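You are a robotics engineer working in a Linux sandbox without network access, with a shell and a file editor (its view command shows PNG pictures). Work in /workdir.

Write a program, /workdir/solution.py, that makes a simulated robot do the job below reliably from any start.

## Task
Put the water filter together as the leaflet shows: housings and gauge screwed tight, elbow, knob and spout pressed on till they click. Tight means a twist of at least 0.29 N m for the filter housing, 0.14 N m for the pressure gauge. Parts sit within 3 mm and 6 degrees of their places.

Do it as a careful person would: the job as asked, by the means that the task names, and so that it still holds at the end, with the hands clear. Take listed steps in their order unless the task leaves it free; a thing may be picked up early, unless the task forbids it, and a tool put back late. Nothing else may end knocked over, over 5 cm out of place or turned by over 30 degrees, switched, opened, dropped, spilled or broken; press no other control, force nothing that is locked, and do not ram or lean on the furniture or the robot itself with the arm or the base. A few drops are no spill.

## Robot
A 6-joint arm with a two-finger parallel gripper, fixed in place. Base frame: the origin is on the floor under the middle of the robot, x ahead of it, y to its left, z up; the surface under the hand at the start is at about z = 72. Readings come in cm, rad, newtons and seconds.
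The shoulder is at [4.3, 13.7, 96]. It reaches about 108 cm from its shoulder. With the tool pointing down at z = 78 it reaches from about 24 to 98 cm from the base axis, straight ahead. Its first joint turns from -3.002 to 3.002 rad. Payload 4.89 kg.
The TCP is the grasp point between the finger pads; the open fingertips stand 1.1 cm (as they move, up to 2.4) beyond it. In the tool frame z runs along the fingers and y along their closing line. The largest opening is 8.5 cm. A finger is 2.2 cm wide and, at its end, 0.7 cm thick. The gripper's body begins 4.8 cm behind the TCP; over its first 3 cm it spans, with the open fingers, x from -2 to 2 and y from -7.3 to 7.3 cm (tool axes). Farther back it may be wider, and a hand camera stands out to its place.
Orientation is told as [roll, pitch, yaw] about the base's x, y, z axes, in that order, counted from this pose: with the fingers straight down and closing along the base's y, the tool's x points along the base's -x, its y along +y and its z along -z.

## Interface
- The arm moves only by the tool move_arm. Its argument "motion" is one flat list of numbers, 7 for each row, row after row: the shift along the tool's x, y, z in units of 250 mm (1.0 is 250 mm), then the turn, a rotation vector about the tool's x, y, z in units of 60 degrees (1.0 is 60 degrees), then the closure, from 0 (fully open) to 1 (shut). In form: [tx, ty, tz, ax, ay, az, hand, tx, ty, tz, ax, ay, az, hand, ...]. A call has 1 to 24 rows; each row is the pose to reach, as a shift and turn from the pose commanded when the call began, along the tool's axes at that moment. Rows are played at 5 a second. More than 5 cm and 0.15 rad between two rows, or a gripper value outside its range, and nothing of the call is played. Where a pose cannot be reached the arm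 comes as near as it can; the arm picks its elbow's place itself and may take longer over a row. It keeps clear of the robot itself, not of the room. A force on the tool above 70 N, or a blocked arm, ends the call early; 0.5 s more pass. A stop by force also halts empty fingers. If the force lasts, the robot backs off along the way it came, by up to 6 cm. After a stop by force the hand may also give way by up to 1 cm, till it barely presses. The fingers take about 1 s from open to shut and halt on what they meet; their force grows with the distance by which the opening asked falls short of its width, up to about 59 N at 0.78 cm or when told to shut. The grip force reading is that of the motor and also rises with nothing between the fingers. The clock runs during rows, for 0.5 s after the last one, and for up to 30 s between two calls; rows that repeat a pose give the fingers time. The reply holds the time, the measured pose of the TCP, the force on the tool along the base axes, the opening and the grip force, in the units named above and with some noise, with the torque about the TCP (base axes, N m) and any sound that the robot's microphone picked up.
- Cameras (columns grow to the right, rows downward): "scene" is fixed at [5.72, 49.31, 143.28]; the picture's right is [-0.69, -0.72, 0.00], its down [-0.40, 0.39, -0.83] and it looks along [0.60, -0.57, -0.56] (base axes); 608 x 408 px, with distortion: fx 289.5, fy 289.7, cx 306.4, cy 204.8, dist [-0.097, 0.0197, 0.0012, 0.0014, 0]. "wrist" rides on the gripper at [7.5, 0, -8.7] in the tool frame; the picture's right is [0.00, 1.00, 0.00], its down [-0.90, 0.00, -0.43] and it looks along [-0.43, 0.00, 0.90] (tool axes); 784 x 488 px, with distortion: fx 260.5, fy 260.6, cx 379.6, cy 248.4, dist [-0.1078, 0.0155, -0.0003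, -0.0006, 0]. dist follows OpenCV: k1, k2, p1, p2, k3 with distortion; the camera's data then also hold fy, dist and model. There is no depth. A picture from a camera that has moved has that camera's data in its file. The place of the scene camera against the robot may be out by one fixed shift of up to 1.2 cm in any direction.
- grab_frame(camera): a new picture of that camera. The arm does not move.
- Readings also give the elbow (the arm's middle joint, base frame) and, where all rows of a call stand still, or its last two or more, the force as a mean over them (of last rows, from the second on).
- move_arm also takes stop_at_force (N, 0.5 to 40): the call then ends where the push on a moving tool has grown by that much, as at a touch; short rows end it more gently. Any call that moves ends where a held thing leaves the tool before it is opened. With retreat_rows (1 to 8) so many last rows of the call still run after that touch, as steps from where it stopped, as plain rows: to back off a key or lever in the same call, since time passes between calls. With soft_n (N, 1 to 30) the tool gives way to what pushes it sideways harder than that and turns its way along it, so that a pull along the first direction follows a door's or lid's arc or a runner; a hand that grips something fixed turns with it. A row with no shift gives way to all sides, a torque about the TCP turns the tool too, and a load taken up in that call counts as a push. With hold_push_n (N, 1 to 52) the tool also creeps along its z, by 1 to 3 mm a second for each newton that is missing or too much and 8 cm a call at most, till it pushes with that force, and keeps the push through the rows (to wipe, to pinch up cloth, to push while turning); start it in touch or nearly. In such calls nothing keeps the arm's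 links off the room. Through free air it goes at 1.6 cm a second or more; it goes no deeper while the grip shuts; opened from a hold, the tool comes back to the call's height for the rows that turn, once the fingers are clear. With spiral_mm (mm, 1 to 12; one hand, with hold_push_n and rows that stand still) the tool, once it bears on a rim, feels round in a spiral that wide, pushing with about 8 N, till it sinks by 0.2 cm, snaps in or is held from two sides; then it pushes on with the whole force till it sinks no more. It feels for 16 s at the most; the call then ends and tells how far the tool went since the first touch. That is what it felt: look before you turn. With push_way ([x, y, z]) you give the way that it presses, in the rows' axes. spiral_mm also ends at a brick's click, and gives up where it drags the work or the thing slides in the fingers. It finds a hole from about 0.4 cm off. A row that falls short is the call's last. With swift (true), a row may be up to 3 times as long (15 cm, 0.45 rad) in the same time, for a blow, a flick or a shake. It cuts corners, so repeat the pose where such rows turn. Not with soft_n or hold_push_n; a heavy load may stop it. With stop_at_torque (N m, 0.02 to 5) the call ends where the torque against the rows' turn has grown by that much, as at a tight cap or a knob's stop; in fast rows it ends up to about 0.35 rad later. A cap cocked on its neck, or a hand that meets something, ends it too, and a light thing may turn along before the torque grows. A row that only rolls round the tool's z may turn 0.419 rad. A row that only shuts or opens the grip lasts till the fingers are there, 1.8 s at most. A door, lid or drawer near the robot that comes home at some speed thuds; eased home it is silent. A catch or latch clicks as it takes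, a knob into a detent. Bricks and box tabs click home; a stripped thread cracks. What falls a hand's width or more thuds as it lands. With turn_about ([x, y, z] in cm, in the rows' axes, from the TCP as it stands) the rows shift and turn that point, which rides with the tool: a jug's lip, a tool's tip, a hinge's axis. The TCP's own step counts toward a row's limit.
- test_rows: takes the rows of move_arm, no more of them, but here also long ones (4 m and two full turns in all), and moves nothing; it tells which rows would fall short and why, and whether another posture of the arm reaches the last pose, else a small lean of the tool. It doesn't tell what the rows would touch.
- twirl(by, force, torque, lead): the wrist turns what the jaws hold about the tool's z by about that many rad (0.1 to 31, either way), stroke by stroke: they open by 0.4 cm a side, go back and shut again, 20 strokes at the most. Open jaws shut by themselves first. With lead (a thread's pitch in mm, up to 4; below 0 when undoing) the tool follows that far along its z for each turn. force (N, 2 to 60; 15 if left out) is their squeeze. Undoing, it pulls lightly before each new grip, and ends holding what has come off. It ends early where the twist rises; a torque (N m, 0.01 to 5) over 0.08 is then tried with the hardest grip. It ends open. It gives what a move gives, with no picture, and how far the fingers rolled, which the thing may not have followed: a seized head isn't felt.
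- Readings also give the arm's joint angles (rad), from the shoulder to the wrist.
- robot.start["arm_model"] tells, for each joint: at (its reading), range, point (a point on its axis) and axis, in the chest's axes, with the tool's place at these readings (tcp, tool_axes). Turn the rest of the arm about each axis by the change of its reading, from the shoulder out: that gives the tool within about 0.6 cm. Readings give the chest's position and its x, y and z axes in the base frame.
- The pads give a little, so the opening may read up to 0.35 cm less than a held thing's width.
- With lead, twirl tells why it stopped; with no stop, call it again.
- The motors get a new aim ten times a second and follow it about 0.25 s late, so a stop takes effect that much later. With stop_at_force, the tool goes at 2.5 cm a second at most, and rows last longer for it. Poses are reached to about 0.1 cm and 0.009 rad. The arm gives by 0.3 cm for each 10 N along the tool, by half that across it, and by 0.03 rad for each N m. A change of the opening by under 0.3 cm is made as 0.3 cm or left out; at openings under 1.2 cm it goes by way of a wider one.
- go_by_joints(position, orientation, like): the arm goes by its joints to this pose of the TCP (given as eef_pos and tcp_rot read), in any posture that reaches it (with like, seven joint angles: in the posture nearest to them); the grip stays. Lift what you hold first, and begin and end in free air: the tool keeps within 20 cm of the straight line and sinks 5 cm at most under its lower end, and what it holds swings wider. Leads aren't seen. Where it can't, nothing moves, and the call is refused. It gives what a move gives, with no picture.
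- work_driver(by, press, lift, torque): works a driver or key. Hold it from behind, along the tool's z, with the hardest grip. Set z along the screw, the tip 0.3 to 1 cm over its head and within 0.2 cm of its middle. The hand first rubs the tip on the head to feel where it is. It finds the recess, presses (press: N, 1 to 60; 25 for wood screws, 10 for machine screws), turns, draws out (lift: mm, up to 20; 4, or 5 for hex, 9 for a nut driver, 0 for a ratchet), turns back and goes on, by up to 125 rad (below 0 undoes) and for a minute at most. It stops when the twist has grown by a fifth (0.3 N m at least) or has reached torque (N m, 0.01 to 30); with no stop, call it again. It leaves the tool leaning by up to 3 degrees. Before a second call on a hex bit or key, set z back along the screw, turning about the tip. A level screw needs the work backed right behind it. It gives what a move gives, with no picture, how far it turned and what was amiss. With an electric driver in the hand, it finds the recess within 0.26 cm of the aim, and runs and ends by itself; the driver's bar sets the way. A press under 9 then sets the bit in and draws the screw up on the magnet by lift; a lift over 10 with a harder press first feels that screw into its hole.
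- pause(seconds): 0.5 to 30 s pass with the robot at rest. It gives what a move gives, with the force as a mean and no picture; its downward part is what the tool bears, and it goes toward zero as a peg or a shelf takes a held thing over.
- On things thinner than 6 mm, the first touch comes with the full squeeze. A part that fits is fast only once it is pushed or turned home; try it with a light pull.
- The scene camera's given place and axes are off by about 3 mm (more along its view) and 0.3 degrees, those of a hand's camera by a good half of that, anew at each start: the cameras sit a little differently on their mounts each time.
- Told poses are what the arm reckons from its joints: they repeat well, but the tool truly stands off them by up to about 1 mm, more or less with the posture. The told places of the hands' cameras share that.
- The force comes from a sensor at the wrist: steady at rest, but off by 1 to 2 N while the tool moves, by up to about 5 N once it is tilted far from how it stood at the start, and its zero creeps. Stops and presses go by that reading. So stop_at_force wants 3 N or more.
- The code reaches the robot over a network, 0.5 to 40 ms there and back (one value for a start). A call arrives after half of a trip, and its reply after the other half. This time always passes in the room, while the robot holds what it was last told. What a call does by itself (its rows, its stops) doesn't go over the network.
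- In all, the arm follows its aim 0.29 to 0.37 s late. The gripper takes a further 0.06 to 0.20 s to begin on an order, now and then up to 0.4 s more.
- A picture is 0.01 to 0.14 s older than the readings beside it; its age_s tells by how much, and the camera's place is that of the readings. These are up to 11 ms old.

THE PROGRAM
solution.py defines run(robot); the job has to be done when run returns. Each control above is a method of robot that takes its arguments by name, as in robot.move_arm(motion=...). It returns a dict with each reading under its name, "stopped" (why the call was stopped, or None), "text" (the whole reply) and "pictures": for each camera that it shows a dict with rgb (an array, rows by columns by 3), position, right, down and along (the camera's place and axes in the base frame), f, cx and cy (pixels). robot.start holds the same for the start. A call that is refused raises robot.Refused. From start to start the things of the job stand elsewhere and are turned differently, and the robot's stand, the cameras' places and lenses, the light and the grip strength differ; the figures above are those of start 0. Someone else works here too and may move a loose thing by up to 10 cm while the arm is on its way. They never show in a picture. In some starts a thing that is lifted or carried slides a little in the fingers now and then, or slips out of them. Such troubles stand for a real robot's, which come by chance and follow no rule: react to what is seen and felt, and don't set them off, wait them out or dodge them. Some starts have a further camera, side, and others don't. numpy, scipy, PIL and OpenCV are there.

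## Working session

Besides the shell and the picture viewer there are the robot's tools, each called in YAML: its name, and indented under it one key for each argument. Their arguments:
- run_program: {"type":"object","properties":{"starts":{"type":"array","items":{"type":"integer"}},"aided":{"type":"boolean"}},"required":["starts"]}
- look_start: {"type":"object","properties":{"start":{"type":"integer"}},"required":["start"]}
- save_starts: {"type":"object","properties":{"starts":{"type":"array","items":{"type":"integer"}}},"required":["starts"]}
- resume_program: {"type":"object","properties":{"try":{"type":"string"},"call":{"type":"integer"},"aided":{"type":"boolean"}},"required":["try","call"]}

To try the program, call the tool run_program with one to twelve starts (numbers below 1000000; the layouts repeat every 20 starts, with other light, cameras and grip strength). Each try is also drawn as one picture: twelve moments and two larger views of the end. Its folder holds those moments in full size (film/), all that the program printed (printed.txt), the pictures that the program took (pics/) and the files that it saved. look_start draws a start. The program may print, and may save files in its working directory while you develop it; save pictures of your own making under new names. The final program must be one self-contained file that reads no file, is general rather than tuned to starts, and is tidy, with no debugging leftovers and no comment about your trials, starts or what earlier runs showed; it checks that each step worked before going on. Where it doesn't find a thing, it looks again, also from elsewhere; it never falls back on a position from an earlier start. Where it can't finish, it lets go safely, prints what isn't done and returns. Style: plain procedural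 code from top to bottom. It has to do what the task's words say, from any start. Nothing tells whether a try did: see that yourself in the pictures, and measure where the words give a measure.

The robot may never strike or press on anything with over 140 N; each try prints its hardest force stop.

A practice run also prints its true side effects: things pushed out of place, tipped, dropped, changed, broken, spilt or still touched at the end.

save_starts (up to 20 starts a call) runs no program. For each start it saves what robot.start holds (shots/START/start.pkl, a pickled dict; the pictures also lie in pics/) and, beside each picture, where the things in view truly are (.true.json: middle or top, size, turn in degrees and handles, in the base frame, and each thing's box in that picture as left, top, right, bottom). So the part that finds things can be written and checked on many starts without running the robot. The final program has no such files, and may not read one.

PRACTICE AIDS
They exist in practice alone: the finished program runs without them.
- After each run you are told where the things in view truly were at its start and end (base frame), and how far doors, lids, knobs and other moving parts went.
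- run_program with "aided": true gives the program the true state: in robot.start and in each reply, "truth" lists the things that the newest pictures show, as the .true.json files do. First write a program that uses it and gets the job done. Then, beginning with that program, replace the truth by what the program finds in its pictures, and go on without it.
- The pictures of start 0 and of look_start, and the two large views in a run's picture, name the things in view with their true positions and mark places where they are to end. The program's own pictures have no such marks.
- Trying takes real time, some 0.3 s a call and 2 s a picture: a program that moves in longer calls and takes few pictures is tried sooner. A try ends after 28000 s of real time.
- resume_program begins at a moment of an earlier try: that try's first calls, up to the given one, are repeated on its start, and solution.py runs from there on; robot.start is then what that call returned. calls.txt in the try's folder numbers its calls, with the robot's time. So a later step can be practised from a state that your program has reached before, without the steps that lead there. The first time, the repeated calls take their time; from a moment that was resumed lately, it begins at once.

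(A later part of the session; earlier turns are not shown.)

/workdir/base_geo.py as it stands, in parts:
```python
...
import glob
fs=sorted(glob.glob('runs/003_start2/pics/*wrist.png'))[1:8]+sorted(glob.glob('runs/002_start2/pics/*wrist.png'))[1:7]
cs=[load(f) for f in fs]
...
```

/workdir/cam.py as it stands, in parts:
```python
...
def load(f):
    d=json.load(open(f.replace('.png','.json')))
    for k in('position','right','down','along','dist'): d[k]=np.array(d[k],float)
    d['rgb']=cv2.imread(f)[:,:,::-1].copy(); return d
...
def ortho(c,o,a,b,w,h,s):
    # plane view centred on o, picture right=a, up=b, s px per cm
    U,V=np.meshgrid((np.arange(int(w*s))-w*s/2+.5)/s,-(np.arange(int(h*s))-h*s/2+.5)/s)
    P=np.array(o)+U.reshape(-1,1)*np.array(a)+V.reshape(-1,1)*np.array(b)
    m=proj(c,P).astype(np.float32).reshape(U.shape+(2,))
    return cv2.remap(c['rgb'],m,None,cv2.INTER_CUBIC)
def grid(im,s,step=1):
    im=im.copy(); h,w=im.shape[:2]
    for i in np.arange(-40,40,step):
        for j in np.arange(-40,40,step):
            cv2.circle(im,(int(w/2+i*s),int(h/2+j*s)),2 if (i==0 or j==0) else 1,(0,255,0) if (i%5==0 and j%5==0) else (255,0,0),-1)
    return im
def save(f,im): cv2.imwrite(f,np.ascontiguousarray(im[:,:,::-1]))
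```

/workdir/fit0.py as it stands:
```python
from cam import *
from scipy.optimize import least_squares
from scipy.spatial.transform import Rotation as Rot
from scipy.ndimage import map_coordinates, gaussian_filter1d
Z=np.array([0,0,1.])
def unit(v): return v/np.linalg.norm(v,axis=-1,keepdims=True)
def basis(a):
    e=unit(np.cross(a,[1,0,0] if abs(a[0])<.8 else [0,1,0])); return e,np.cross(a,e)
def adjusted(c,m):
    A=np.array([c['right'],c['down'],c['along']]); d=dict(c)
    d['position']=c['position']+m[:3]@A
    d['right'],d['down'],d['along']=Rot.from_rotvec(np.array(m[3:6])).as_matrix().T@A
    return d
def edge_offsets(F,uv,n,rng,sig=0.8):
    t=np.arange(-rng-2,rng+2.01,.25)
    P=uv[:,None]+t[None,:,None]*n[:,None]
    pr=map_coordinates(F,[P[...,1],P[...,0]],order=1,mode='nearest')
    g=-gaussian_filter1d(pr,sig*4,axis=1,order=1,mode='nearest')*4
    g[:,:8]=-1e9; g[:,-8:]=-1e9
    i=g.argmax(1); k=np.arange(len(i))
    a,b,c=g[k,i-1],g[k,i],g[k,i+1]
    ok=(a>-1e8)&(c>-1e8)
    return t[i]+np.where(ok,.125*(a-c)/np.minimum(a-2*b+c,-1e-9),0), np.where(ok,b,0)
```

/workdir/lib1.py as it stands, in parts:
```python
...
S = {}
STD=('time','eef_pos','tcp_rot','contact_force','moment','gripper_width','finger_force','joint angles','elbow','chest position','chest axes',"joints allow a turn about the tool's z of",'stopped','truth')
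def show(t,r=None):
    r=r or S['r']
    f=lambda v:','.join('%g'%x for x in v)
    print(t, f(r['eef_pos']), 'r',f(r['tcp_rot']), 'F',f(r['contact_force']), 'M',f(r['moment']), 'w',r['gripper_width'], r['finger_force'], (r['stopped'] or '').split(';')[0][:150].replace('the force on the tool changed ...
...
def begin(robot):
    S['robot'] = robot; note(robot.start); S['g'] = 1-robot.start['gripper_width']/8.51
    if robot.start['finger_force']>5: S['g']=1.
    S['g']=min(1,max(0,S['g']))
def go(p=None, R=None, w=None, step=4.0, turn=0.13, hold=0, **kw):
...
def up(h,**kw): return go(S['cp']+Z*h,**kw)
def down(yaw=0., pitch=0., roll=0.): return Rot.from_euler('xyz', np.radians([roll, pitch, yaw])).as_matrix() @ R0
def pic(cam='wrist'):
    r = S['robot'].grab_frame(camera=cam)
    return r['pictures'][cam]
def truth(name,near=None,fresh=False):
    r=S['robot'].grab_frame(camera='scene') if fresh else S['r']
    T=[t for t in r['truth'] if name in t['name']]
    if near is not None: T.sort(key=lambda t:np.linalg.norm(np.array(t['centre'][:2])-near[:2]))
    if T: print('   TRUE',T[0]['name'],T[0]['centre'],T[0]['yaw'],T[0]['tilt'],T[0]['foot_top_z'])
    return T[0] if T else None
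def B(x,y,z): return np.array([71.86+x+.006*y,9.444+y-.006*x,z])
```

View /workdir/v/a.png

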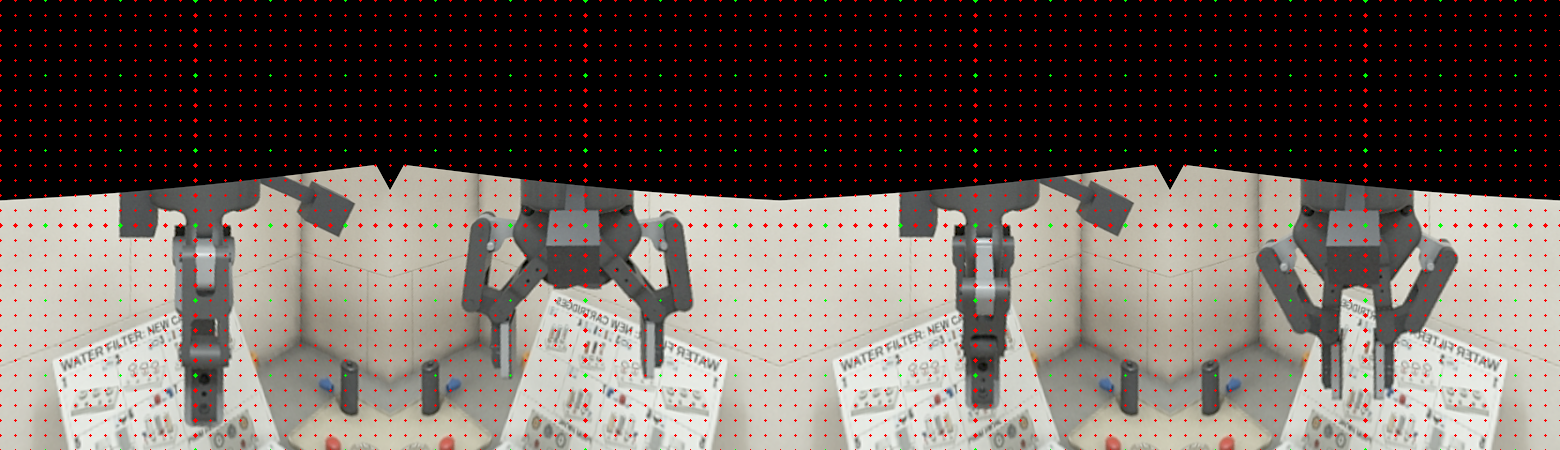

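```bash
cd /workdir
cat lib1.py > solution.py; cat >> solution.py <<'EOF'
def turn(a,dz=0,**kw): return go(S['cp']+Z*dz,R=Rot.from_euler('z',-a).as_matrix()@S['cR'],**kw)
def tq(name):
    T={t['name']:t for t in sorted(S['r']['truth'],key=lambda t:-np.linalg.norm(np.array(t['centre'][:2])-S['p'][:2]))}
    r=S['r']; print('%.0f:Mz%.2f Fz%.0f h%.0f b%.0f z%.1f%s|'%(np.degrees(r['tcp_rot'][2]),r['moment'][2],r['contact_force'][2],T[name]['yaw'],T['filter base']['yaw'],T[name]['foot_top_z'][0], ' SOUND '+r['text'][-80:] if 'sound' in r['text'] or 'heard' in r['text'] else ''),end=' ')
def run(robot):
    begin(robot)
    go(B(2.7,8.8,88.0),down(80),w=7); go(w=0,hold=2); tq('filter housing')
    for i in range(5):
        turn(.35,-.017); tq('filter housing')
    for i in range(18):
        turn(.07); tq('filter housing')
    print('PUSH')
    go(S['cp']-Z*.7); tq('filter housing')
    for i in range(14):
        turn(.07); tq('filter housing')
    show('end')
EOF
```

```text
(no output)
```

resume_program:
  try: "runs/007_start2"
  call: 49
  aided: true

```text
start 2: the program ran to its end; ended at 197 s after 40 calls; force stops 0; side effects: filter housing1 is still touched; picture: runs/008_start2/film.png
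truly, at the start (base frame, cm): filter base middle [71.8, 9.4, 75.4], turned -90.0 degrees; housing seal middle [59.0, 43.9, 73.6], turned -88.0 degrees; sediment cartridge middle [58.2, -37.4, 77.2], turned 45.0 degrees; housing seal middle [59.3, 36.8, 73.6], turned -88.0 degrees; carbon cartridge middle [74.6, -27.3, 77.8], turned -170.0 degrees; housing seal middle [59.5, 29.7, 73.6], turned -88.0 degrees; softener cartridge middle [92.5, -13.9, 77.2], turned -165.0 degrees; filter housing middle [74.7, 37.7, 75.4], turned -119.0 degrees; filter housing middle [67.3, 37.1, 79.0], turned -88.0 degrees; filter housing middle [54.3, 14.9, 74.8], turned 152.0 degrees; inlet elbow middle [82.7, -31.4, 72.9], turned 92.0 degrees; pressure gauge middle [55.7, -0.6, 73.7], turned -73.0 degrees; valve knob middle [70.7, -14.1, 73.7], turned -156.0 degrees; swan spout middle [62.7, -15.0, 73.4], turned -38.0 degrees; draining tray middle [63.7, -20.6, 72.9], turned -90.0 degrees; leaflet middle [89.2, 12.4, 85.3], turned -90.0 degrees
truly, at the end (base frame, cm): filter base middle [71.8, 9.4, 75.4], turned -90.0 degrees; housing seal middle [59.0, 43.9, 73.6], turned -88.0 degrees; sediment cartridge middle [58.2, -37.4, 77.2], turned 45.0 degrees; housing seal middle [59.3, 36.8, 73.6], turned -88.0 degrees; carbon cartridge middle [74.5, 18.2, 82.3], turned -169.0 degrees; housing seal middle [74.6, 18.2, 75.7], turned -90.0 degrees; softener cartridge middle [92.5, -13.9, 77.2], turned -165.0 degrees; filter housing middle [73.0, 38.2, 75.4], turned 166.0 degrees; filter housing middle [74.6, 18.2, 82.4], turned -97.0 degrees; filter housing middle [54.3, 14.9, 74.8], turned 152.0 degrees; inlet elbow middle [82.7, -31.4, 72.9], turned 92.0 degrees; pressure gauge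 middle [55.7, -0.6, 73.7], turned -73.0 degrees; valve knob middle [70.7, -14.1, 73.7], turned -156.0 degrees; swan spout middle [62.7, -15.0, 73.4], turned -38.0 degrees; leaflet middle [89.2, 12.4, 85.3], turned -90.0 degrees; draining tray middle [63.8, 37.0, 72.7], turned -88.0 degrees
80:Mz0.01 Fz2 h76 b-90 z76.1| 60:Mz0.06 Fz3 h56 b-90 z76.1| 40:Mz0.05 Fz3 h36 b-90 z76.1| 20:Mz-0.04 Fz2 h16 b-90 z76.1| 0:Mz0.04 Fz6 h-4 b-90 z76.1| -20:Mz0.06 Fz6 h-24 b-90 z76.0| -24:Mz0.07 Fz4 h-28 b-90 z76.0| -28:Mz0.06 Fz4 h-32 b-90 z76.0| -32:Mz0.05 Fz3 h-36 b-90 z76.0| -36:Mz0.06 Fz4 h-40 b-90 z76.0| -40:Mz0.05 Fz7 h-44 b-90 z76.0| -44:Mz0.05 Fz2 h-48 b-90 z76.0| -48:Mz0.06 Fz7 h-52 b-90 z76.0| -52:Mz0.04 Fz2 h-56 b-90 z76.0| -56:Mz0.04 Fz7 h-61 b-90 z76.0| -60:Mz0.03 Fz6 h-64 b-90 z76.0| -64:Mz0.07 Fz1 h-68 b-90 z76.0| -68:Mz0.05 Fz5 h-73 b-90 z76.0| -72:Mz0.05 Fz0 h-77 b-90 z76.0| -76:Mz0.03 Fz5 h-81 b-90 z76.0| -80:Mz0.08 Fz-0 h-85 b-90 z76.0| -84:Mz0.13 Fz6 h-89 b-90 z76.0| -87:Mz0.64 Fz2 h-92 b-90 z76.0| -90:Mz1.23 Fz6 h-94 b-90 z76.0| PUSH
-90:Mz1.04 Fz15 h-94 b-90 z76.0| -94:Mz1.09 Fz15 h-94 b-90 z76.0| -99:Mz0.89 Fz13 h-95 b-90 z76.0| -103:Mz0.63 Fz13 h-95 b-90 z76.0| -107:Mz0.83 Fz11 h-95 b-90 z76.0| -109:Mz1.48 Fz13 h-95 b-90 z76.0| -114:Mz1.64 Fz12 h-96 b-90 z76.0| -118:Mz1.54 Fz9 h-97 b-90 z76.0| -122:Mz1.41 Fz9 h-97 b-90 z76.0| -126:Mz1.16 Fz8 h-97 b-90 z76.0| -131:Mz0.84 Fz7 h-97 b-90 z76.0| -135:Mz0.76 Fz5 h-97 b-90 z76.0| -139:Mz1.00 Fz6 h-97 b-90 z76.0| -142:Mz1.45 Fz5 h-97 b-90 z76.0| -145:Mz1.85 Fz5 h-97 b-90 z76.0| end 74.64,18.26,87.31 r 0,0.001,-2.531 F 0.4,-0.5,5.3 M -0.06,-0.05,1.85 w 5.51 54.4
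```

```bash
cd /workdir
cat lib1.py > solution.py; cat >> solution.py <<'EOF'
def turn(a,dz=0,**kw): return go(S['cp']+Z*dz,R=Rot.from_euler('z',-a).as_matrix()@S['cR'],**kw)
def tq(name):
    T={t['name']:t for t in sorted(S['r']['truth'],key=lambda t:-np.linalg.norm(np.array(t['centre'][:2])-S['p'][:2]))}
    r=S['r']; print('%.0f:Mz%.2f Fz%.0f h%.0f b%.0f z%.1f%s|'%(np.degrees(r['tcp_rot'][2]),r['moment'][2],r['contact_force'][2],T[name]['yaw'],T['filter base']['yaw'],T[name]['foot_top_z'][0], [k+str(r[k]) for k in r if k not in STD+('text','pictures','mean force')] or ''),end=' ')
def run(robot):
    begin(robot); S['g']=1-3.7/8.5
    go(w=4.8); p=B(-4.5,4.4,80.75)
    for i in range(60):
        go(p,down(16)); go(w=3.75); go(p,down(-16),turn=.1,stop_at_torque=.08)
        if i%4==0 or S['r']['stopped']: tq('pressure gauge')
        if S['r']['stopped']: break
        go(w=4.6)
    print(i); show('seat')
    go(w=4.6); go(p,down(16)); go(w=0)
    for i in range(14):
        turn(.025); tq('pressure gauge')
    go(w=5); up(10)
    x,y=70.7,-14.1
    go([x,y,92],down(),w=5); go([x,y,79]); go([x,y,75.8],step=.5,stop_at_force=5); show('grip',go(w=0,hold=2)); up(8); truth('knob')
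    go([60,0,86]); go(B(-4.5,-4.4,84)); go(B(-4.5,-4.4,81.5)); show('place',go(B(-4.5,-4.4,78),step=.2,stop_at_force=5)); truth('knob')
    for i in range(12):
        up(-.15); r=S['r']; print('z%.2f F%.1f'%(r['eef_pos'][2],r['contact_force'][2]),[k+str(r[k]) for k in r if k not in STD+('text','pictures','mean force')] or '',end=' | ')
    truth('knob'); go(w=5); up(10); truth('knob')
EOF
```

```text
(no output)
```

resume_program:
  try: "runs/007_start2"
  call: 62
  aided: true

```text
start 2: the program ran to its end; ended at 542 s after 222 calls; force stops 0; side effects: none; picture: runs/009_start2/film.png
truly, at the start (base frame, cm): filter base middle [71.8, 9.4, 75.4], turned -90.0 degrees; housing seal middle [59.0, 43.9, 73.6], turned -88.0 degrees; sediment cartridge middle [58.2, -37.4, 77.2], turned 45.0 degrees; housing seal middle [59.3, 36.8, 73.6], turned -88.0 degrees; carbon cartridge middle [74.6, -27.3, 77.8], turned -170.0 degrees; housing seal middle [59.5, 29.7, 73.6], turned -88.0 degrees; softener cartridge middle [92.5, -13.9, 77.2], turned -165.0 degrees; filter housing middle [74.7, 37.7, 75.4], turned -119.0 degrees; filter housing middle [67.3, 37.1, 79.0], turned -88.0 degrees; filter housing middle [54.3, 14.9, 74.8], turned 152.0 degrees; inlet elbow middle [82.7, -31.4, 72.9], turned 92.0 degrees; pressure gauge middle [55.7, -0.6, 73.7], turned -73.0 degrees; valve knob middle [70.7, -14.1, 73.7], turned -156.0 degrees; swan spout middle [62.7, -15.0, 73.4], turned -38.0 degrees; draining tray middle [63.7, -20.6, 72.9], turned -90.0 degrees; leaflet middle [89.2, 12.4, 85.3], turned -90.0 degrees
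truly, at the end (base frame, cm): filter base middle [71.7, 9.4, 75.4], turned -91.0 degrees; housing seal middle [59.0, 43.9, 73.6], turned -88.0 degrees; sediment cartridge middle [58.2, -37.4, 77.2], turned 45.0 degrees; housing seal middle [59.3, 36.8, 73.6], turned -88.0 degrees; carbon cartridge middle [74.6, 18.2, 82.3], turned -170.0 degrees; housing seal middle [74.7, 18.1, 75.7], turned -90.0 degrees; softener cartridge middle [92.5, -13.9, 77.2], turned -165.0 degrees; filter housing middle [73.0, 38.2, 75.4], turned 166.0 degrees; filter housing middle [74.7, 18.1, 82.4], turned -95.0 degrees; filter housing middle [54.3, 14.9, 74.8], turned 152.0 degrees; inlet elbow middle [82.7, -31.4, 72.9], turned 92.0 degrees; pressure gauge middle [67.4, 13.9, 77.5], turned -88.0 degrees; valve knob middle [67.2, 5.1, 76.9], turned -156.0 degrees; swan spout middle [62.7, -15.0, 73.4], turned -38.0 degrees; leaflet middle [89.2, 12.4, 85.3], turned -90.0 degrees; draining tray middle [63.7, -20.6, 72.9], turned -90.0 degrees
-16:Mz0.03 Fz0 h-107 b-91 z76.4| -16:Mz0.05 Fz0 h125 b-91 z76.3| -16:Mz0.05 Fz3 h-2 b-91 z76.3| -16:Mz0.06 Fz0 h-130 b-91 z76.2| -16:Mz0.07 Fz0 h102 b-91 z76.2| -16:Mz0.03 Fz0 h-25 b-91 z76.1| -16:Mz0.05 Fz0 h-153 b-91 z76.1| -16:Mz0.04 Fz2 h80 b-91 z76.0| -16:Mz0.05 Fz1 h-48 b-91 z76.0| -16:Mz0.04 Fz1 h-176 b-91 z75.9| -16:Mz0.05 Fz2 h57 b-91 z75.9| -13:Mz-0.10 Fz1 h-68 b-91 z75.8['stopped in row 6the torque grew by the amount asked; the commanded pose is now the measured one']| 44
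seat 67.34,13.93,80.92 r 0.003,0.002,-0.225 F 0.4,0.2,0.6 M 0.04,0.08,-0.1 w 3.91 15.4 stopped in row 6: the torque grew by the amount asked 
15:Mz0.14 Fz0 h-69 b-91 z75.8| 14:Mz0.14 Fz0 h-71 b-91 z75.8| 12:Mz0.16 Fz0 h-72 b-91 z75.8| 11:Mz0.17 Fz1 h-73 b-91 z75.8| 9:Mz0.18 Fz1 h-75 b-91 z75.8| 8:Mz0.18 Fz1 h-76 b-91 z75.8| 7:Mz0.23 Fz1 h-78 b-91 z75.8| 5:Mz0.24 Fz0 h-79 b-91 z75.8| 4:Mz0.24 Fz0 h-80 b-91 z75.8| 2:Mz0.27 Fz0 h-82 b-91 z75.8| 1:Mz0.27 Fz1 h-83 b-91 z75.8| -0:Mz0.26 Fz1 h-85 b-91 z75.8| -2:Mz0.28 Fz1 h-86 b-91 z75.8| -3:Mz0.26 Fz0 h-88 b-91 z75.8| grip 70.9,-14.12,75.77 r -0.002,0.002,0.005 F 0,0.6,0.2 M -0.07,0.01,0.02 w 2.96 61.8  
   TRUE valve knob [70.7, -14.2, 81.7] -156.0 0 [80.6, 82.8]
place 67.37,5.1,80.08 r -0.002,0.003,0.005 F -0.6,0.4,0.5 M -0.03,-0.07,0.01 w 2.96 61.6 stopped in row 10: F 
   TRUE valve knob [67.2, 5.0, 78.0] -156.0 0 [76.9, 79.1]
z80.08 F2.9  | z80.07 F7.6  | z80.07 F10.0  | z80.07 F14.9  | z80.07 F16.9  | z79.10 F2.9  | z79.11 F2.5  | z79.10 F5.6  | z79.09 F7.7  | z79.06 F11.9  | z79.05 F14.4  | z78.97 F17.6 ['heardsnap'] |    TRUE valve knob [67.2, 5.1, 76.9] -156.0 0 [75.8, 78.0]
   TRUE valve knob [67.2, 5.1, 76.9] -156.0 0 [75.8, 78.0]
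```

```bash
cd /workdir
tail -1 runs/009_start2/calls.txt; cat lib1.py > solution.py; cat >> solution.py <<'EOF'
def turn(a,dz=0,**kw): return go(S['cp']+Z*dz,R=Rot.from_euler('z',-a).as_matrix()@S['cR'],**kw)
def extra(r): return [k+str(r[k])[:30] for k in r if k not in STD+('text','pictures','mean force')] or ''
def pushlog(n,d=.15):
    for i in range(n):
        up(-d); r=S['r']; print('z%.2f F%.0f'%(r['eef_pos'][2],r['contact_force'][2]),extra(r),end='|')
        if 'heard' in r: break
def run(robot):
    begin(robot)
    go([60,-20,96],down()); go([83,-31.3,96],w=5); go([83,-31.3,78]); pic(); go([83,-31.3,74.5],step=.5,stop_at_force=5); go(w=0,hold=2); show('eg'); up(15)
    go([45,-5,89]); go([45,-5,76]); go([45,-5,74],step=.3,stop_at_force=4); go(w=5); up(8); pic(); truth('elbow')
    c=np.array([45.4,-5,73.0]); R=down(0,45); off=np.array([-.46,0,2.31-.64])
    go(c-R@off+Z*8,R,w=4.6); go(c-R@off+Z*2); pic(); show('dn',go(c-R@off,step=.3,stop_at_force=5)); go(w=0,hold=2); show('g'); up(10); pic(); truth('elbow')
    R=down(0,-45); go(c-R@off+Z*14,R); pic(); truth('elbow')
    go(c-R@off+Z*2.5); show('st',go(c-R@off+Z*1,step=.2,stop_at_force=4)); go(w=4.6,hold=1); go(S['cp']-R[:,2]*5); truth('elbow'); up(6); go([42,-5,80],down()); pic()
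    t=truth('elbow'); x,y=t['centre'][:2]
    go([x,y,82],down(180-10)); go(R=down(-90)); go([x,y,82],down(0)); go([x,y,76.3],step=.5); go(w=0,hold=2); up(9); truth('elbow')
    a=np.array([0,.65,0]); R=down(0,-15); off=np.array([0,-.65,76.3-72]); 
    go(B(-4.5,11.2,90)+[0,-.65,0]); pic(); show('pl',go(B(-4.5,11.2,80)+[0,-.65,0],step=.2,stop_at_force=5)); truth('elbow'); pushlog(14); truth('elbow')
    for i in range(4): turn(.06); show('t'); 
    truth('elbow'); go(w=5); up(12); truth('elbow')
EOF
```

```text
284 541.8 s move_arm
```

```bash
cd /workdir; python3 - <<'EOF'
s=open('solution.py').read()
i=s.index("    go([x,y,82],down(180-10))")
s=s[:i]+'''    R=down(0,-15); off=R@np.array([0,0,1.3]); c=np.array([x,y,74.4])
    go(c-off+Z*6,R); go(c-off,step=.5); go(w=0,hold=2); up(9); truth('elbow')
    go(B(-4.5,11.2-.65,86)-off); go(B(-4.5,11.2-.65,80.4)-off); pic(); show('pl',go(B(-4.5,11.2-.65,78)-off,step=.2,stop_at_force=5)); truth('elbow'); pushlog(14); truth('elbow')
    for i in range(3): turn(.06); show('t'); 
    truth('elbow'); go(w=5); up(12); truth('elbow')
    go([60,-15,95],down()); go([60,-15,85],down(0,15)); pic(); truth('spout')
'''
open('solution.py','w').write(s)
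EOF
```

```text
(no output)
```

resume_program:
  try: "runs/009_start2"
  call: 284
  aided: true

```text
start 2: the program ran to its end; ended at 623 s after 60 calls; force stops 1, the hardest at 91 N; side effects: none; picture: runs/010_start2/film.png
truly, at the start (base frame, cm): filter base middle [71.8, 9.4, 75.4], turned -90.0 degrees; housing seal middle [59.0, 43.9, 73.6], turned -88.0 degrees; sediment cartridge middle [58.2, -37.4, 77.2], turned 45.0 degrees; housing seal middle [59.3, 36.8, 73.6], turned -88.0 degrees; carbon cartridge middle [74.6, -27.3, 77.8], turned -170.0 degrees; housing seal middle [59.5, 29.7, 73.6], turned -88.0 degrees; softener cartridge middle [92.5, -13.9, 77.2], turned -165.0 degrees; filter housing middle [74.7, 37.7, 75.4], turned -119.0 degrees; filter housing middle [67.3, 37.1, 79.0], turned -88.0 degrees; filter housing middle [54.3, 14.9, 74.8], turned 152.0 degrees; inlet elbow middle [82.7, -31.4, 72.9], turned 92.0 degrees; pressure gauge middle [55.7, -0.6, 73.7], turned -73.0 degrees; valve knob middle [70.7, -14.1, 73.7], turned -156.0 degrees; swan spout middle [62.7, -15.0, 73.4], turned -38.0 degrees; draining tray middle [63.7, -20.6, 72.9], turned -90.0 degrees; leaflet middle [89.2, 12.4, 85.3], turned -90.0 degrees
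truly, at the end (base frame, cm): filter base middle [71.7, 9.4, 75.4], turned -91.0 degrees; housing seal middle [59.0, 43.9, 73.6], turned -88.0 degrees; sediment cartridge middle [58.2, -37.4, 77.2], turned 45.0 degrees; housing seal middle [59.3, 36.8, 73.6], turned -88.0 degrees; carbon cartridge middle [74.6, 18.2, 82.3], turned -170.0 degrees; housing seal middle [74.7, 18.1, 75.7], turned -90.0 degrees; softener cartridge middle [92.5, -13.9, 77.2], turned -165.0 degrees; filter housing middle [73.0, 38.2, 75.4], turned 166.0 degrees; filter housing middle [74.7, 18.1, 82.4], turned -95.0 degrees; filter housing middle [54.3, 14.9, 74.8], turned 152.0 degrees; inlet elbow middle [56.8, -3.1, 73.6], turned 109.0 degrees; pressure gauge middle [67.4, 13.9, 77.5], turned -88.0 degrees; valve knob middle [67.2, 5.1, 76.9], turned -156.0 degrees; swan spout middle [62.7, -15.0, 73.4], turned -38.0 degrees; draining tray middle [63.7, -20.6, 72.9], turned -90.0 degrees; leaflet middle [89.2, 12.4, 85.3], turned -90.0 degrees
eg 82.91,-31.3,74.35 r 0.002,0.003,0 F -0.1,0.4,1.1 M -0.09,0,0.02 w 3.31 62.2  
   TRUE inlet elbow [44.8, -5.0, 72.9] 92.0 90 [71.8, 74.1]
dn 46.27,-5.05,74.54 r -0.002,0.783,-0.001 F 2.5,0.6,1.5 M -0.11,0.13,0.12 w 4.64 0.0  
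g 46.28,-5.05,74.55 r -0.002,0.783,-0.001 F 2.6,1.1,2.1 M -0.11,0.14,0.14 w 3.27 61.9  
   TRUE inlet elbow [44.7, -5.1, 82.9] 90.0 90 [81.7, 84.0]
   TRUE inlet elbow [45.5, -5.0, 85.6] 95.0 13 [83.8, 87.3]
st 44.21,-4.98,87.31 r -0.006,-0.565,-0.002 F -0.2,-0.4,-1.4 M 0,-0.17,0.03 w 3.27 62.1  ["out of reach, approached as far as the arm can: row 2 (row 2: the arm would meet the robot's body; short by 0.3 cm and 0.0 rad)"]
   TRUE inlet elbow [56.8, -3.1, 73.6] 109.0 180 [72.0, 75.2]
   TRUE inlet elbow [56.8, -3.1, 73.6] 109.0 180 [72.0, 75.2]
   TRUE inlet elbow [56.8, -3.1, 73.6] 109.0 180 [72.0, 75.2]
!!STOP 70.95,20.34,86.75 r -0.006,-0.039,-0.005 F 0.7,-0.3,1.1 M 0.04,0.11,0.01 w 0.49 0.9 stopped in row 2: the force on the tool passed its limit at 91 N (the readings are from after the stop) 
pl 67.64,19.89,80.34 r -0.009,-0.039,-0.007 F 0,0.3,0.8 M -0.04,0.01,0.03 w 0.0 0.0 stopped in row 16: F 
   TRUE inlet elbow [56.8, -3.1, 73.6] 109.0 180 [72.0, 75.2]
z80.35 F3 ['stops so far1, the hardest at 91 N']|z80.31 F6 ['stops so far1, the hardest at 91 N']|z80.27 F8 ['stops so far1, the hardest at 91 N']|z80.25 F10 ['stops so far1, the hardest at 91 N']|z80.22 F14 ['stops so far1, the hardest at 91 N']|z80.20 F16 ['stops so far1, the hardest at 91 N']|z80.19 F18 ['stops so far1, the hardest at 91 N']|z80.17 F20 ['stops so far1, the hardest at 91 N']|z80.14 F24 ['stops so far1, the hardest at 91 N']|z80.13 F26 ['stops so far1, the hardest at 91 N']|z80.10 F28 ['stops so far1, the hardest at 91 N']|z80.08 F31 ['stops so far1, the hardest at 91 N']|z80.08 F33 ['stops so far1, the hardest at 91 N']|z80.05 F35 ['stops so far1, the hardest at 91 N']|   TRUE inlet elbow [56.8, -3.1, 73.6] 109.0 180 [72.0, 75.2]
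t 68.08,19.96,80.05 r -0.024,-0.087,-0.056 F 6.1,1.2,34 M -0.63,-1,0.32 w 0.0 0.1  
t 68.11,20.15,80.05 r -0.032,-0.084,-0.11 F 7.6,4.3,33.1 M -0.89,-0.79,0.49 w 0.0 0.0  
t 68.16,20.28,80.03 r -0.04,-0.083,-0.159 F 10.1,10.2,32.9 M -1.53,-0.53,0.74 w 0.0 0.1  
   TRUE inlet elbow [56.8, -3.1, 73.6] 109.0 180 [72.0, 75.2]
   TRUE inlet elbow [56.8, -3.1, 73.6] 109.0 180 [72.0, 75.2]
   TRUE swan spout [62.7, -15.0, 73.4] -38.0 93 [71.9, 75.0]
```

```bash
cd /workdir; cat > sheet.py <<'EOF'
import cv2,glob,numpy as np,sys
# usage: sheet.py [run-prefix|-] first last [crop]
a=sys.argv[1:]
d=sorted(glob.glob('runs/'+(a[0] if a and a[0]!='-' else '')+'*'))[-1]
fs=sorted(glob.glob(d+'/pics/*wrist.png'))
fs=fs[int(a[1]):int(a[2])] if len(a)>2 else fs[1:]
crop=a[3] if len(a)>3 else 'c'
ims=[]
for f in fs:
    im=cv2.imread(f)
    im=im[100:400,190:590].copy() if crop=='c' else cv2.resize(im,(523,325),interpolation=cv2.INTER_AREA)
    cv2.putText(im,f.split('/')[-1][:-10],(4,16),0,.55,(0,255,255),2); ims.append(im)
n=4 if crop=='c' else 3
ims+=[ims[0]*0]*(-len(ims)%n)
cv2.imwrite('v/a.png',np.vstack([np.hstack(ims[i:i+n]) for i in range(0,len(ims),n)])); print(d,len(fs))
EOF
python3 sheet.py
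```

```text
runs/010_start2 7
```

View /workdir/v/a.png

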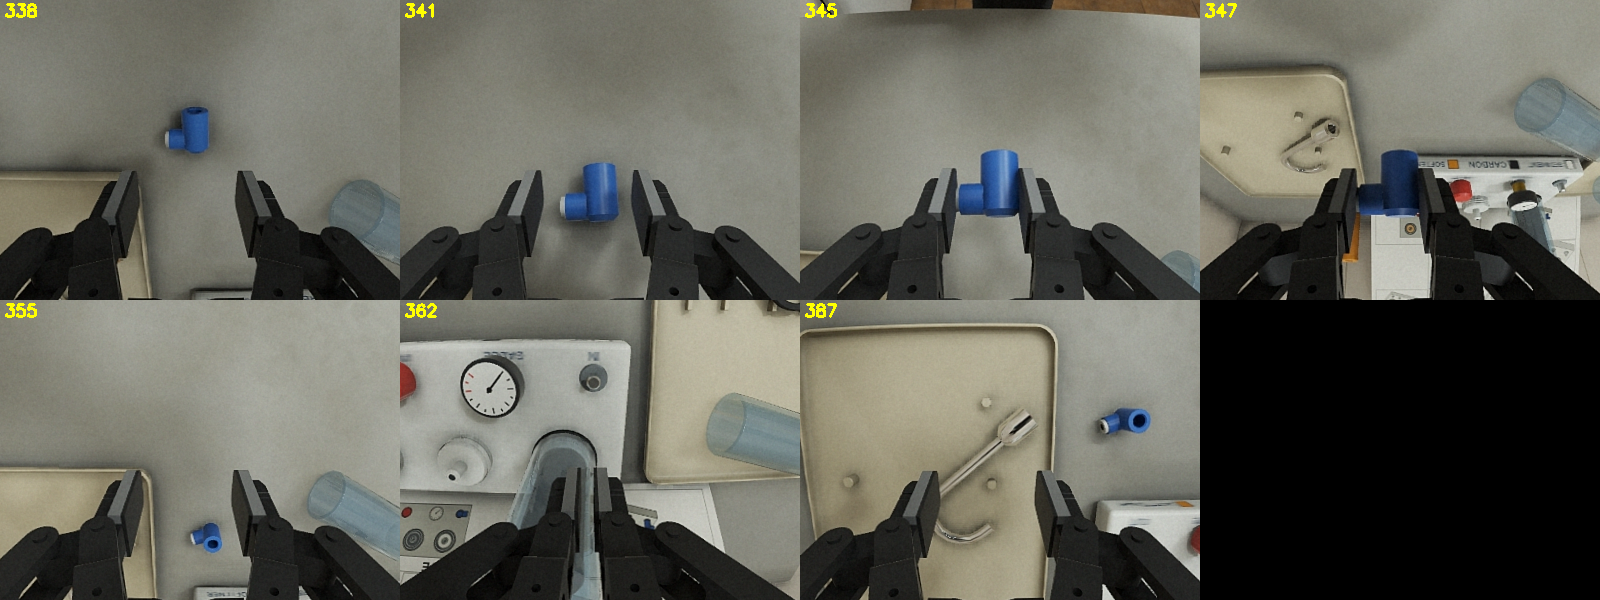

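```bash
cd /workdir
cat lib1.py > solution.py; cat >> solution.py <<'EOF'
def turn(a,dz=0,**kw): return go(S['cp']+Z*dz,R=Rot.from_euler('z',-a).as_matrix()@S['cR'],**kw)
def extra(r): return [k+str(r[k])[:30] for k in r if k not in STD+('text','pictures','mean force','stops so far')] or ''
def pushlog(n,d=.2):
    for i in range(n):
        up(-d); r=S['r']; print('z%.2f F%.0f'%(r['eef_pos'][2],r['contact_force'][2]),extra(r),end='|')
        if 'heard' in r: break
def B(x,y,z): return np.array([71.80+x+.012*y,9.42+y-.012*x,z])
def run(robot):
    begin(robot)
    go([60,-20,96],down()); go([83,-31.3,96],w=5); go([83,-31.3,78]); go([83,-31.3,74.5],step=.5,stop_at_force=5); go(w=0,hold=2); up(15)
    go([45,-5,89]); go([45,-5,76]); go([45,-5,74],step=.3,stop_at_force=4); go(w=5); up(8); pic(); truth('elbow')
    c=np.array([45.5,-5,73.0]); R=down(0,45); off=np.array([-.46,0,2.31-.64])
    go(c-R@off+Z*8,R,w=4.6); go(c-R@off+Z*2); go(c-R@off,step=.3,stop_at_force=5); go(w=0,hold=2); up(14); truth('elbow')
    go([52,20,88],down()); R=down(0,-45); c=B(-4.5,11.2-.65,78.3)
    go(c-R@off+Z*5,R); go(c-R@off+Z*2); pic(); truth('elbow')
    show('pl',go(c-R@off-Z*.5,step=.2,stop_at_force=4)); truth('elbow'); pushlog(14); truth('elbow')
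    go(w=4.6,hold=1); go(S['cp']-R[:,2]*5); truth('elbow'); up(8); go([58,-15,92],down()); go([60,-15,85],down(0,15)); pic(); truth('spout')
    t=np.radians(-38); ex=np.array([np.cos(t),np.sin(t),0]); ey=np.cross(Z,ex)
    u=(ex*10.5-ey*1.4); u/=np.linalg.norm(u); c=np.array([62.7,-15,73.7])-6.0*ex-1.35*ey
    print(c,u)
EOF
cat > t1.py <<'EOF'
from fit0 import *
import glob
m=np.load('mount2.npy')
c=adjusted(load('runs/010_start2/pics/387_wrist.png'),m)
save('v/a.png',grid(ortho(c,[62.7,-15,73.4],[1,0,0],[0,1,0],20,16,50),50,1))
EOF
python3 t1.py
```

```text
(no output)
```

resume_program:
  try: "runs/009_start2"
  call: 284
  aided: true

```text
start 2: the program ran to its end; ended at 596 s after 40 calls; force stops 0; side effects: none; picture: runs/011_start2/film.png
truly, at the start (base frame, cm): filter base middle [71.8, 9.4, 75.4], turned -90.0 degrees; housing seal middle [59.0, 43.9, 73.6], turned -88.0 degrees; sediment cartridge middle [58.2, -37.4, 77.2], turned 45.0 degrees; housing seal middle [59.3, 36.8, 73.6], turned -88.0 degrees; carbon cartridge middle [74.6, -27.3, 77.8], turned -170.0 degrees; housing seal middle [59.5, 29.7, 73.6], turned -88.0 degrees; softener cartridge middle [92.5, -13.9, 77.2], turned -165.0 degrees; filter housing middle [74.7, 37.7, 75.4], turned -119.0 degrees; filter housing middle [67.3, 37.1, 79.0], turned -88.0 degrees; filter housing middle [54.3, 14.9, 74.8], turned 152.0 degrees; inlet elbow middle [82.7, -31.4, 72.9], turned 92.0 degrees; pressure gauge middle [55.7, -0.6, 73.7], turned -73.0 degrees; valve knob middle [70.7, -14.1, 73.7], turned -156.0 degrees; swan spout middle [62.7, -15.0, 73.4], turned -38.0 degrees; draining tray middle [63.7, -20.6, 72.9], turned -90.0 degrees; leaflet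 middle [89.2, 12.4, 85.3], turned -90.0 degrees
truly, at the end (base frame, cm): filter base middle [71.7, 9.4, 75.4], turned -91.0 degrees; housing seal middle [59.0, 43.9, 73.6], turned -88.0 degrees; sediment cartridge middle [58.2, -37.4, 77.2], turned 45.0 degrees; housing seal middle [59.3, 36.8, 73.6], turned -88.0 degrees; carbon cartridge middle [74.6, 18.2, 82.3], turned -170.0 degrees; housing seal middle [74.7, 18.1, 75.7], turned -90.0 degrees; softener cartridge middle [92.5, -13.9, 77.2], turned -165.0 degrees; filter housing middle [73.0, 38.2, 75.4], turned 166.0 degrees; filter housing middle [74.7, 18.1, 82.4], turned -95.0 degrees; filter housing middle [54.3, 14.9, 74.8], turned 152.0 degrees; inlet elbow middle [67.6, 20.0, 77.4], turned 95.0 degrees; pressure gauge middle [67.4, 13.9, 77.5], turned -88.0 degrees; valve knob middle [67.2, 5.1, 76.9], turned -156.0 degrees; swan spout middle [62.7, -15.0, 73.4], turned -38.0 degrees; draining tray middle [63.7, -20.6, 72.9], turned -90.0 degrees; leaflet middle [89.2, 12.4, 85.3], turned -90.0 degrees
   TRUE inlet elbow [44.7, -5.0, 72.9] 92.0 90 [71.8, 74.1]
   TRUE inlet elbow [44.5, -5.0, 87.0] 91.0 90 [85.8, 88.1]
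   TRUE inlet elbow [67.6, 20.0, 79.3] 95.0 1 [77.7, 81.0]
pl 65.97,20.02,80.29 r 0.004,-0.787,-0.005 F 0.4,-0.2,-1.7 M 0.07,-0.07,0.1 w 3.31 62.1 stopped in row 7: F 
   TRUE inlet elbow [67.6, 20.0, 78.5] 95.0 0 [76.9, 80.1]
z80.09 F-2 |z79.88 F-2 |z79.72 F-2 |z79.49 F-2 |z79.35 F-1 |z79.34 F3 |z79.33 F7 |z79.31 F12 |z79.30 F16 |z79.29 F20 |z79.27 F24 |z79.17 F25 ['heardsnap']|   TRUE inlet elbow [67.6, 20.0, 77.4] 95.0 0 [75.8, 79.0]
   TRUE inlet elbow [67.6, 20.0, 77.4] 95.0 0 [75.8, 79.0]
   TRUE swan spout [62.7, -15.0, 73.4] -38.0 93 [71.9, 75.0]
[ 57.14079249 -12.36984567  73.7       ] [ 0.69973013 -0.71440726  0.        ]
```

View /workdir/v/a.png

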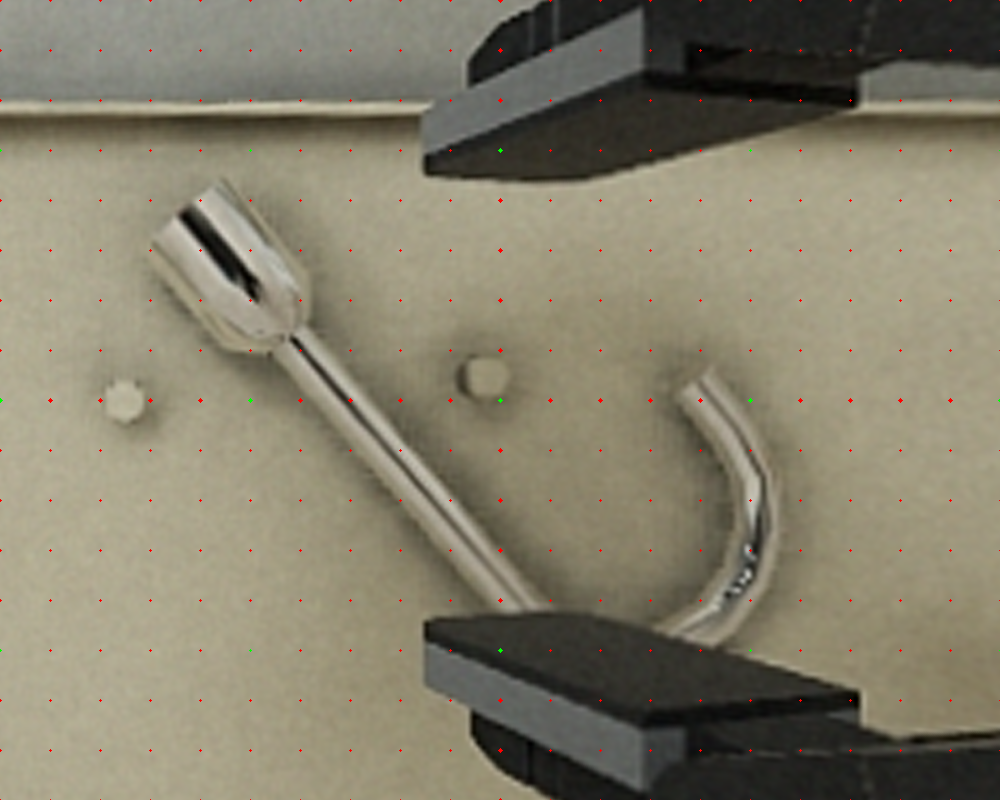

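```bash
cd /workdir
tail -1 runs/011_start2/calls.txt; python3 - <<'EOF'
s=open('solution.py').read()
i=s.index("    go([60,-20,96],down()); go([83")
s=s[:i]+'''    up(8); R=down(-49.3,45); off=np.array([-.55,0,2.38-.75]); c=np.array([57.56,-12.54,73.7])
    go(c-R@off+Z*10,R,w=3.4); go(c-R@off+Z*2); pic(); show('dn',go(c-R@off,step=.3,stop_at_force=5)); go(w=0,hold=2); show('g'); up(16); pic(); truth('spout')
    go([52,-2,92],down()); R=down(0,-45); c=B(-4.5,-11.2,75.8+1.7)
    go(c-R@off+Z*6,R); go(c-R@off+Z*2); pic(); truth('spout')
    show('pl',go(c-R@off-Z*.5,step=.2,stop_at_force=6)); truth('spout'); pushlog(5); truth('spout')
    go(w=3.4,hold=1); truth('spout'); go(S['cp']-R[:,2]*6); truth('spout'); up(14); go([60,-2,98],down()); pic();truth('spout')
    go(B(-4.5,-11.2,98),down(-90),w=3); pic(); show('dn',go(B(-4.5,-11.2,87.5),step=.5,stop_at_force=5)); go(w=0,hold=2); show('g'); pic(); truth('spout')
    go(R=down(0)); show('t'); truth('spout'); pushlog(14); truth('spout')
    for i in range(2): turn(.06); show('t')
    truth('spout'); go(w=3); up(12); pic(); truth('spout')
    R=down(0,-20); off=R@np.array([0,0,1.3]); c=B(-4.5,11.2-.65,78.2)
    go(c-off+Z*20,R,w=5); go(c-off+Z*3); go(c-off,step=.5,stop_at_force=5); go(w=0,hold=2); show('ge')
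    p=B(-4.5,11.2,0)
    for i in range(3):
        Q=Rot.from_euler('z',.07).as_matrix(); go(p+Q@(S['cp']-p),Q@S['cR']); show('t')
    truth('elbow'); go(w=5); up(12); truth('elbow')
'''
open('solution.py','w').write(s)
EOF
```

```text
324 595.6 s grab_frame
```

resume_program:
  try: "runs/011_start2"
  call: 324
  aided: true

```text
start 2: the program ran to its end; ended at 659 s after 48 calls; force stops 0; side effects: none; picture: runs/012_start2/film.png
truly, at the start (base frame, cm): filter base middle [71.8, 9.4, 75.4], turned -90.0 degrees; housing seal middle [59.0, 43.9, 73.6], turned -88.0 degrees; sediment cartridge middle [58.2, -37.4, 77.2], turned 45.0 degrees; housing seal middle [59.3, 36.8, 73.6], turned -88.0 degrees; carbon cartridge middle [74.6, -27.3, 77.8], turned -170.0 degrees; housing seal middle [59.5, 29.7, 73.6], turned -88.0 degrees; softener cartridge middle [92.5, -13.9, 77.2], turned -165.0 degrees; filter housing middle [74.7, 37.7, 75.4], turned -119.0 degrees; filter housing middle [67.3, 37.1, 79.0], turned -88.0 degrees; filter housing middle [54.3, 14.9, 74.8], turned 152.0 degrees; inlet elbow middle [82.7, -31.4, 72.9], turned 92.0 degrees; pressure gauge middle [55.7, -0.6, 73.7], turned -73.0 degrees; valve knob middle [70.7, -14.1, 73.7], turned -156.0 degrees; swan spout middle [62.7, -15.0, 73.4], turned -38.0 degrees; draining tray middle [63.7, -20.6, 72.9], turned -90.0 degrees; leaflet middle [89.2, 12.4, 85.3], turned -90.0 degrees
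truly, at the end (base frame, cm): filter base middle [71.6, 9.4, 75.4], turned -91.0 degrees; housing seal middle [59.0, 43.9, 73.6], turned -88.0 degrees; sediment cartridge middle [58.2, -37.4, 77.2], turned 45.0 degrees; housing seal middle [59.3, 36.8, 73.6], turned -88.0 degrees; carbon cartridge middle [74.6, 18.1, 82.3], turned -170.0 degrees; housing seal middle [74.7, 18.1, 75.7], turned -90.0 degrees; softener cartridge middle [92.5, -13.9, 77.2], turned -165.0 degrees; filter housing middle [73.0, 38.2, 75.4], turned 166.0 degrees; filter housing middle [74.7, 18.1, 82.4], turned -95.0 degrees; filter housing middle [54.3, 14.9, 74.8], turned 152.0 degrees; inlet elbow middle [67.6, 20.0, 77.4], turned 95.0 degrees; pressure gauge middle [67.4, 13.9, 77.5], turned -88.0 degrees; valve knob middle [67.1, 5.1, 76.9], turned -156.0 degrees; swan spout middle [64.5, -1.6, 82.7], turned -92.0 degrees; leaflet middle [89.2, 12.4, 85.3], turned -90.0 degrees; draining tray middle [63.8, 37.0, 72.7], turned -88.0 degrees
dn 58.04,-13.12,75.28 r -0.005,0.784,-0.866 F 3.6,0.7,3.5 M -0.38,0.12,0.29 w 3.34 0.1  
g 58.04,-13.11,75.29 r -0.005,0.784,-0.866 F 3.4,0.9,3.5 M -0.37,0.14,0.29 w 2.2 62.0  
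   TRUE swan spout [62.8, -14.9, 89.4] -25.0 93 [87.8, 90.9]
   TRUE swan spout [67.6, 0.6, 84.8] 179.0 3 [77.8, 91.7]
pl 65.59,-1.74,79.43 r -0.002,-0.785,-0.003 F 0.8,-1.4,-2 M 0.11,-0.06,0.19 w 2.2 61.6 stopped in row 8: F 
   TRUE swan spout [67.6, 0.6, 83.9] 179.0 4 [76.9, 90.8]
z79.40 F2 |z79.40 F5 |z79.33 F9 |z78.65 F0 |z78.52 F1 |   TRUE swan spout [67.6, 0.7, 82.9] 178.0 5 [75.9, 89.9]
   TRUE swan spout [67.2, 1.3, 82.7] 177.0 5 [75.4, 89.9]
   TRUE swan spout [67.2, 1.3, 82.7] 177.0 5 [75.4, 89.9]
   TRUE swan spout [67.2, 1.3, 82.7] 177.0 5 [75.4, 89.9]
dn 67.18,-1.7,87.52 r -0.002,0,-1.565 F 0,0.5,1.4 M -0.09,0.03,0.03 w 2.96 0.0  
g 67.13,-1.7,87.52 r -0.009,0,-1.565 F -2,0.2,1.3 M -0.06,0.24,0.03 w 0.87 61.8  
   TRUE swan spout [67.2, 1.3, 82.7] 177.0 5 [75.5, 89.9]
t 67.19,-1.73,87.51 r 0.002,0.002,0.005 F -0.4,0.5,1.4 M 0.03,0.13,0.01 w 0.87 61.9  
   TRUE swan spout [64.1, -1.7, 82.7] -92.0 4 [75.5, 89.9]
z87.49 F5 |z87.45 F8 |z87.44 F12 |z87.42 F16 |z87.33 F17 ['heardsnap']|   TRUE swan spout [64.4, -1.6, 82.7] -92.0 1 [75.7, 89.7]
t 67.68,-1.75,87.32 r 0.004,-0.01,-0.051 F 10.6,0.4,16 M 0.1,0.12,0.08 w 0.87 62.3  
t 67.64,-1.78,87.35 r 0.005,-0.009,-0.112 F 9.4,0.4,16 M 0.24,-0.04,0.12 w 0.87 61.2  
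   TRUE swan spout [64.4, -1.6, 82.7] -92.0 1 [75.7, 89.7]
   TRUE swan spout [64.5, -1.6, 82.7] -92.0 0 [75.8, 89.6]
ge 66.97,20.05,79.49 r 0.002,-0.351,0.002 F 0.4,0.2,0.3 M 0.11,0.08,0.06 w 3.31 62.1  
t 67.03,20.02,79.46 r 0.006,-0.351,0.052 F -0.6,1.1,-0.5 M 0.27,-0.01,-0.45 w 3.27 61.8  
t 67.03,19.99,79.47 r 0.002,-0.352,0.12 F -1.6,0.1,-0.1 M 0.03,-0.03,-0.73 w 3.27 62.0  
t 67.05,19.93,79.49 r 0.002,-0.348,0.194 F -2.2,-0.4,-0.3 M 0.29,0.03,-0.62 w 3.31 61.5  
   TRUE inlet elbow [67.6, 20.0, 77.4] 96.0 0 [75.8, 79.0]
   TRUE inlet elbow [67.6, 20.0, 77.4] 95.0 0 [75.8, 79.0]
```

```bash
cd /workdir; python3 sheet.py - 0 9; head -8 runs/012*/printed.txt
```

```text
runs/012_start2 8
dn 58.04,-13.12,75.28 r -0.005,0.784,-0.866 F 3.6,0.7,3.5 M -0.38,0.12,0.29 w 3.34 0.1  
g 58.04,-13.11,75.29 r -0.005,0.784,-0.866 F 3.4,0.9,3.5 M -0.37,0.14,0.29 w 2.2 62.0  
   TRUE swan spout [62.8, -14.9, 89.4] -25.0 93 [87.8, 90.9]
   TRUE swan spout [67.6, 0.6, 84.8] 179.0 3 [77.8, 91.7]
pl 65.59,-1.74,79.43 r -0.002,-0.785,-0.003 F 0.8,-1.4,-2 M 0.11,-0.06,0.19 w 2.2 61.6 stopped in row 8: F 
   TRUE swan spout [67.6, 0.6, 83.9] 179.0 4 [76.9, 90.8]
z79.40 F2 |z79.40 F5 |z79.33 F9 |z78.65 F0 |z78.52 F1 |   TRUE swan spout [67.6, 0.7, 82.9] 178.0 5 [75.9, 89.9]
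   TRUE swan spout [67.2, 1.3, 82.7] 177.0 5 [75.4, 89.9]
```

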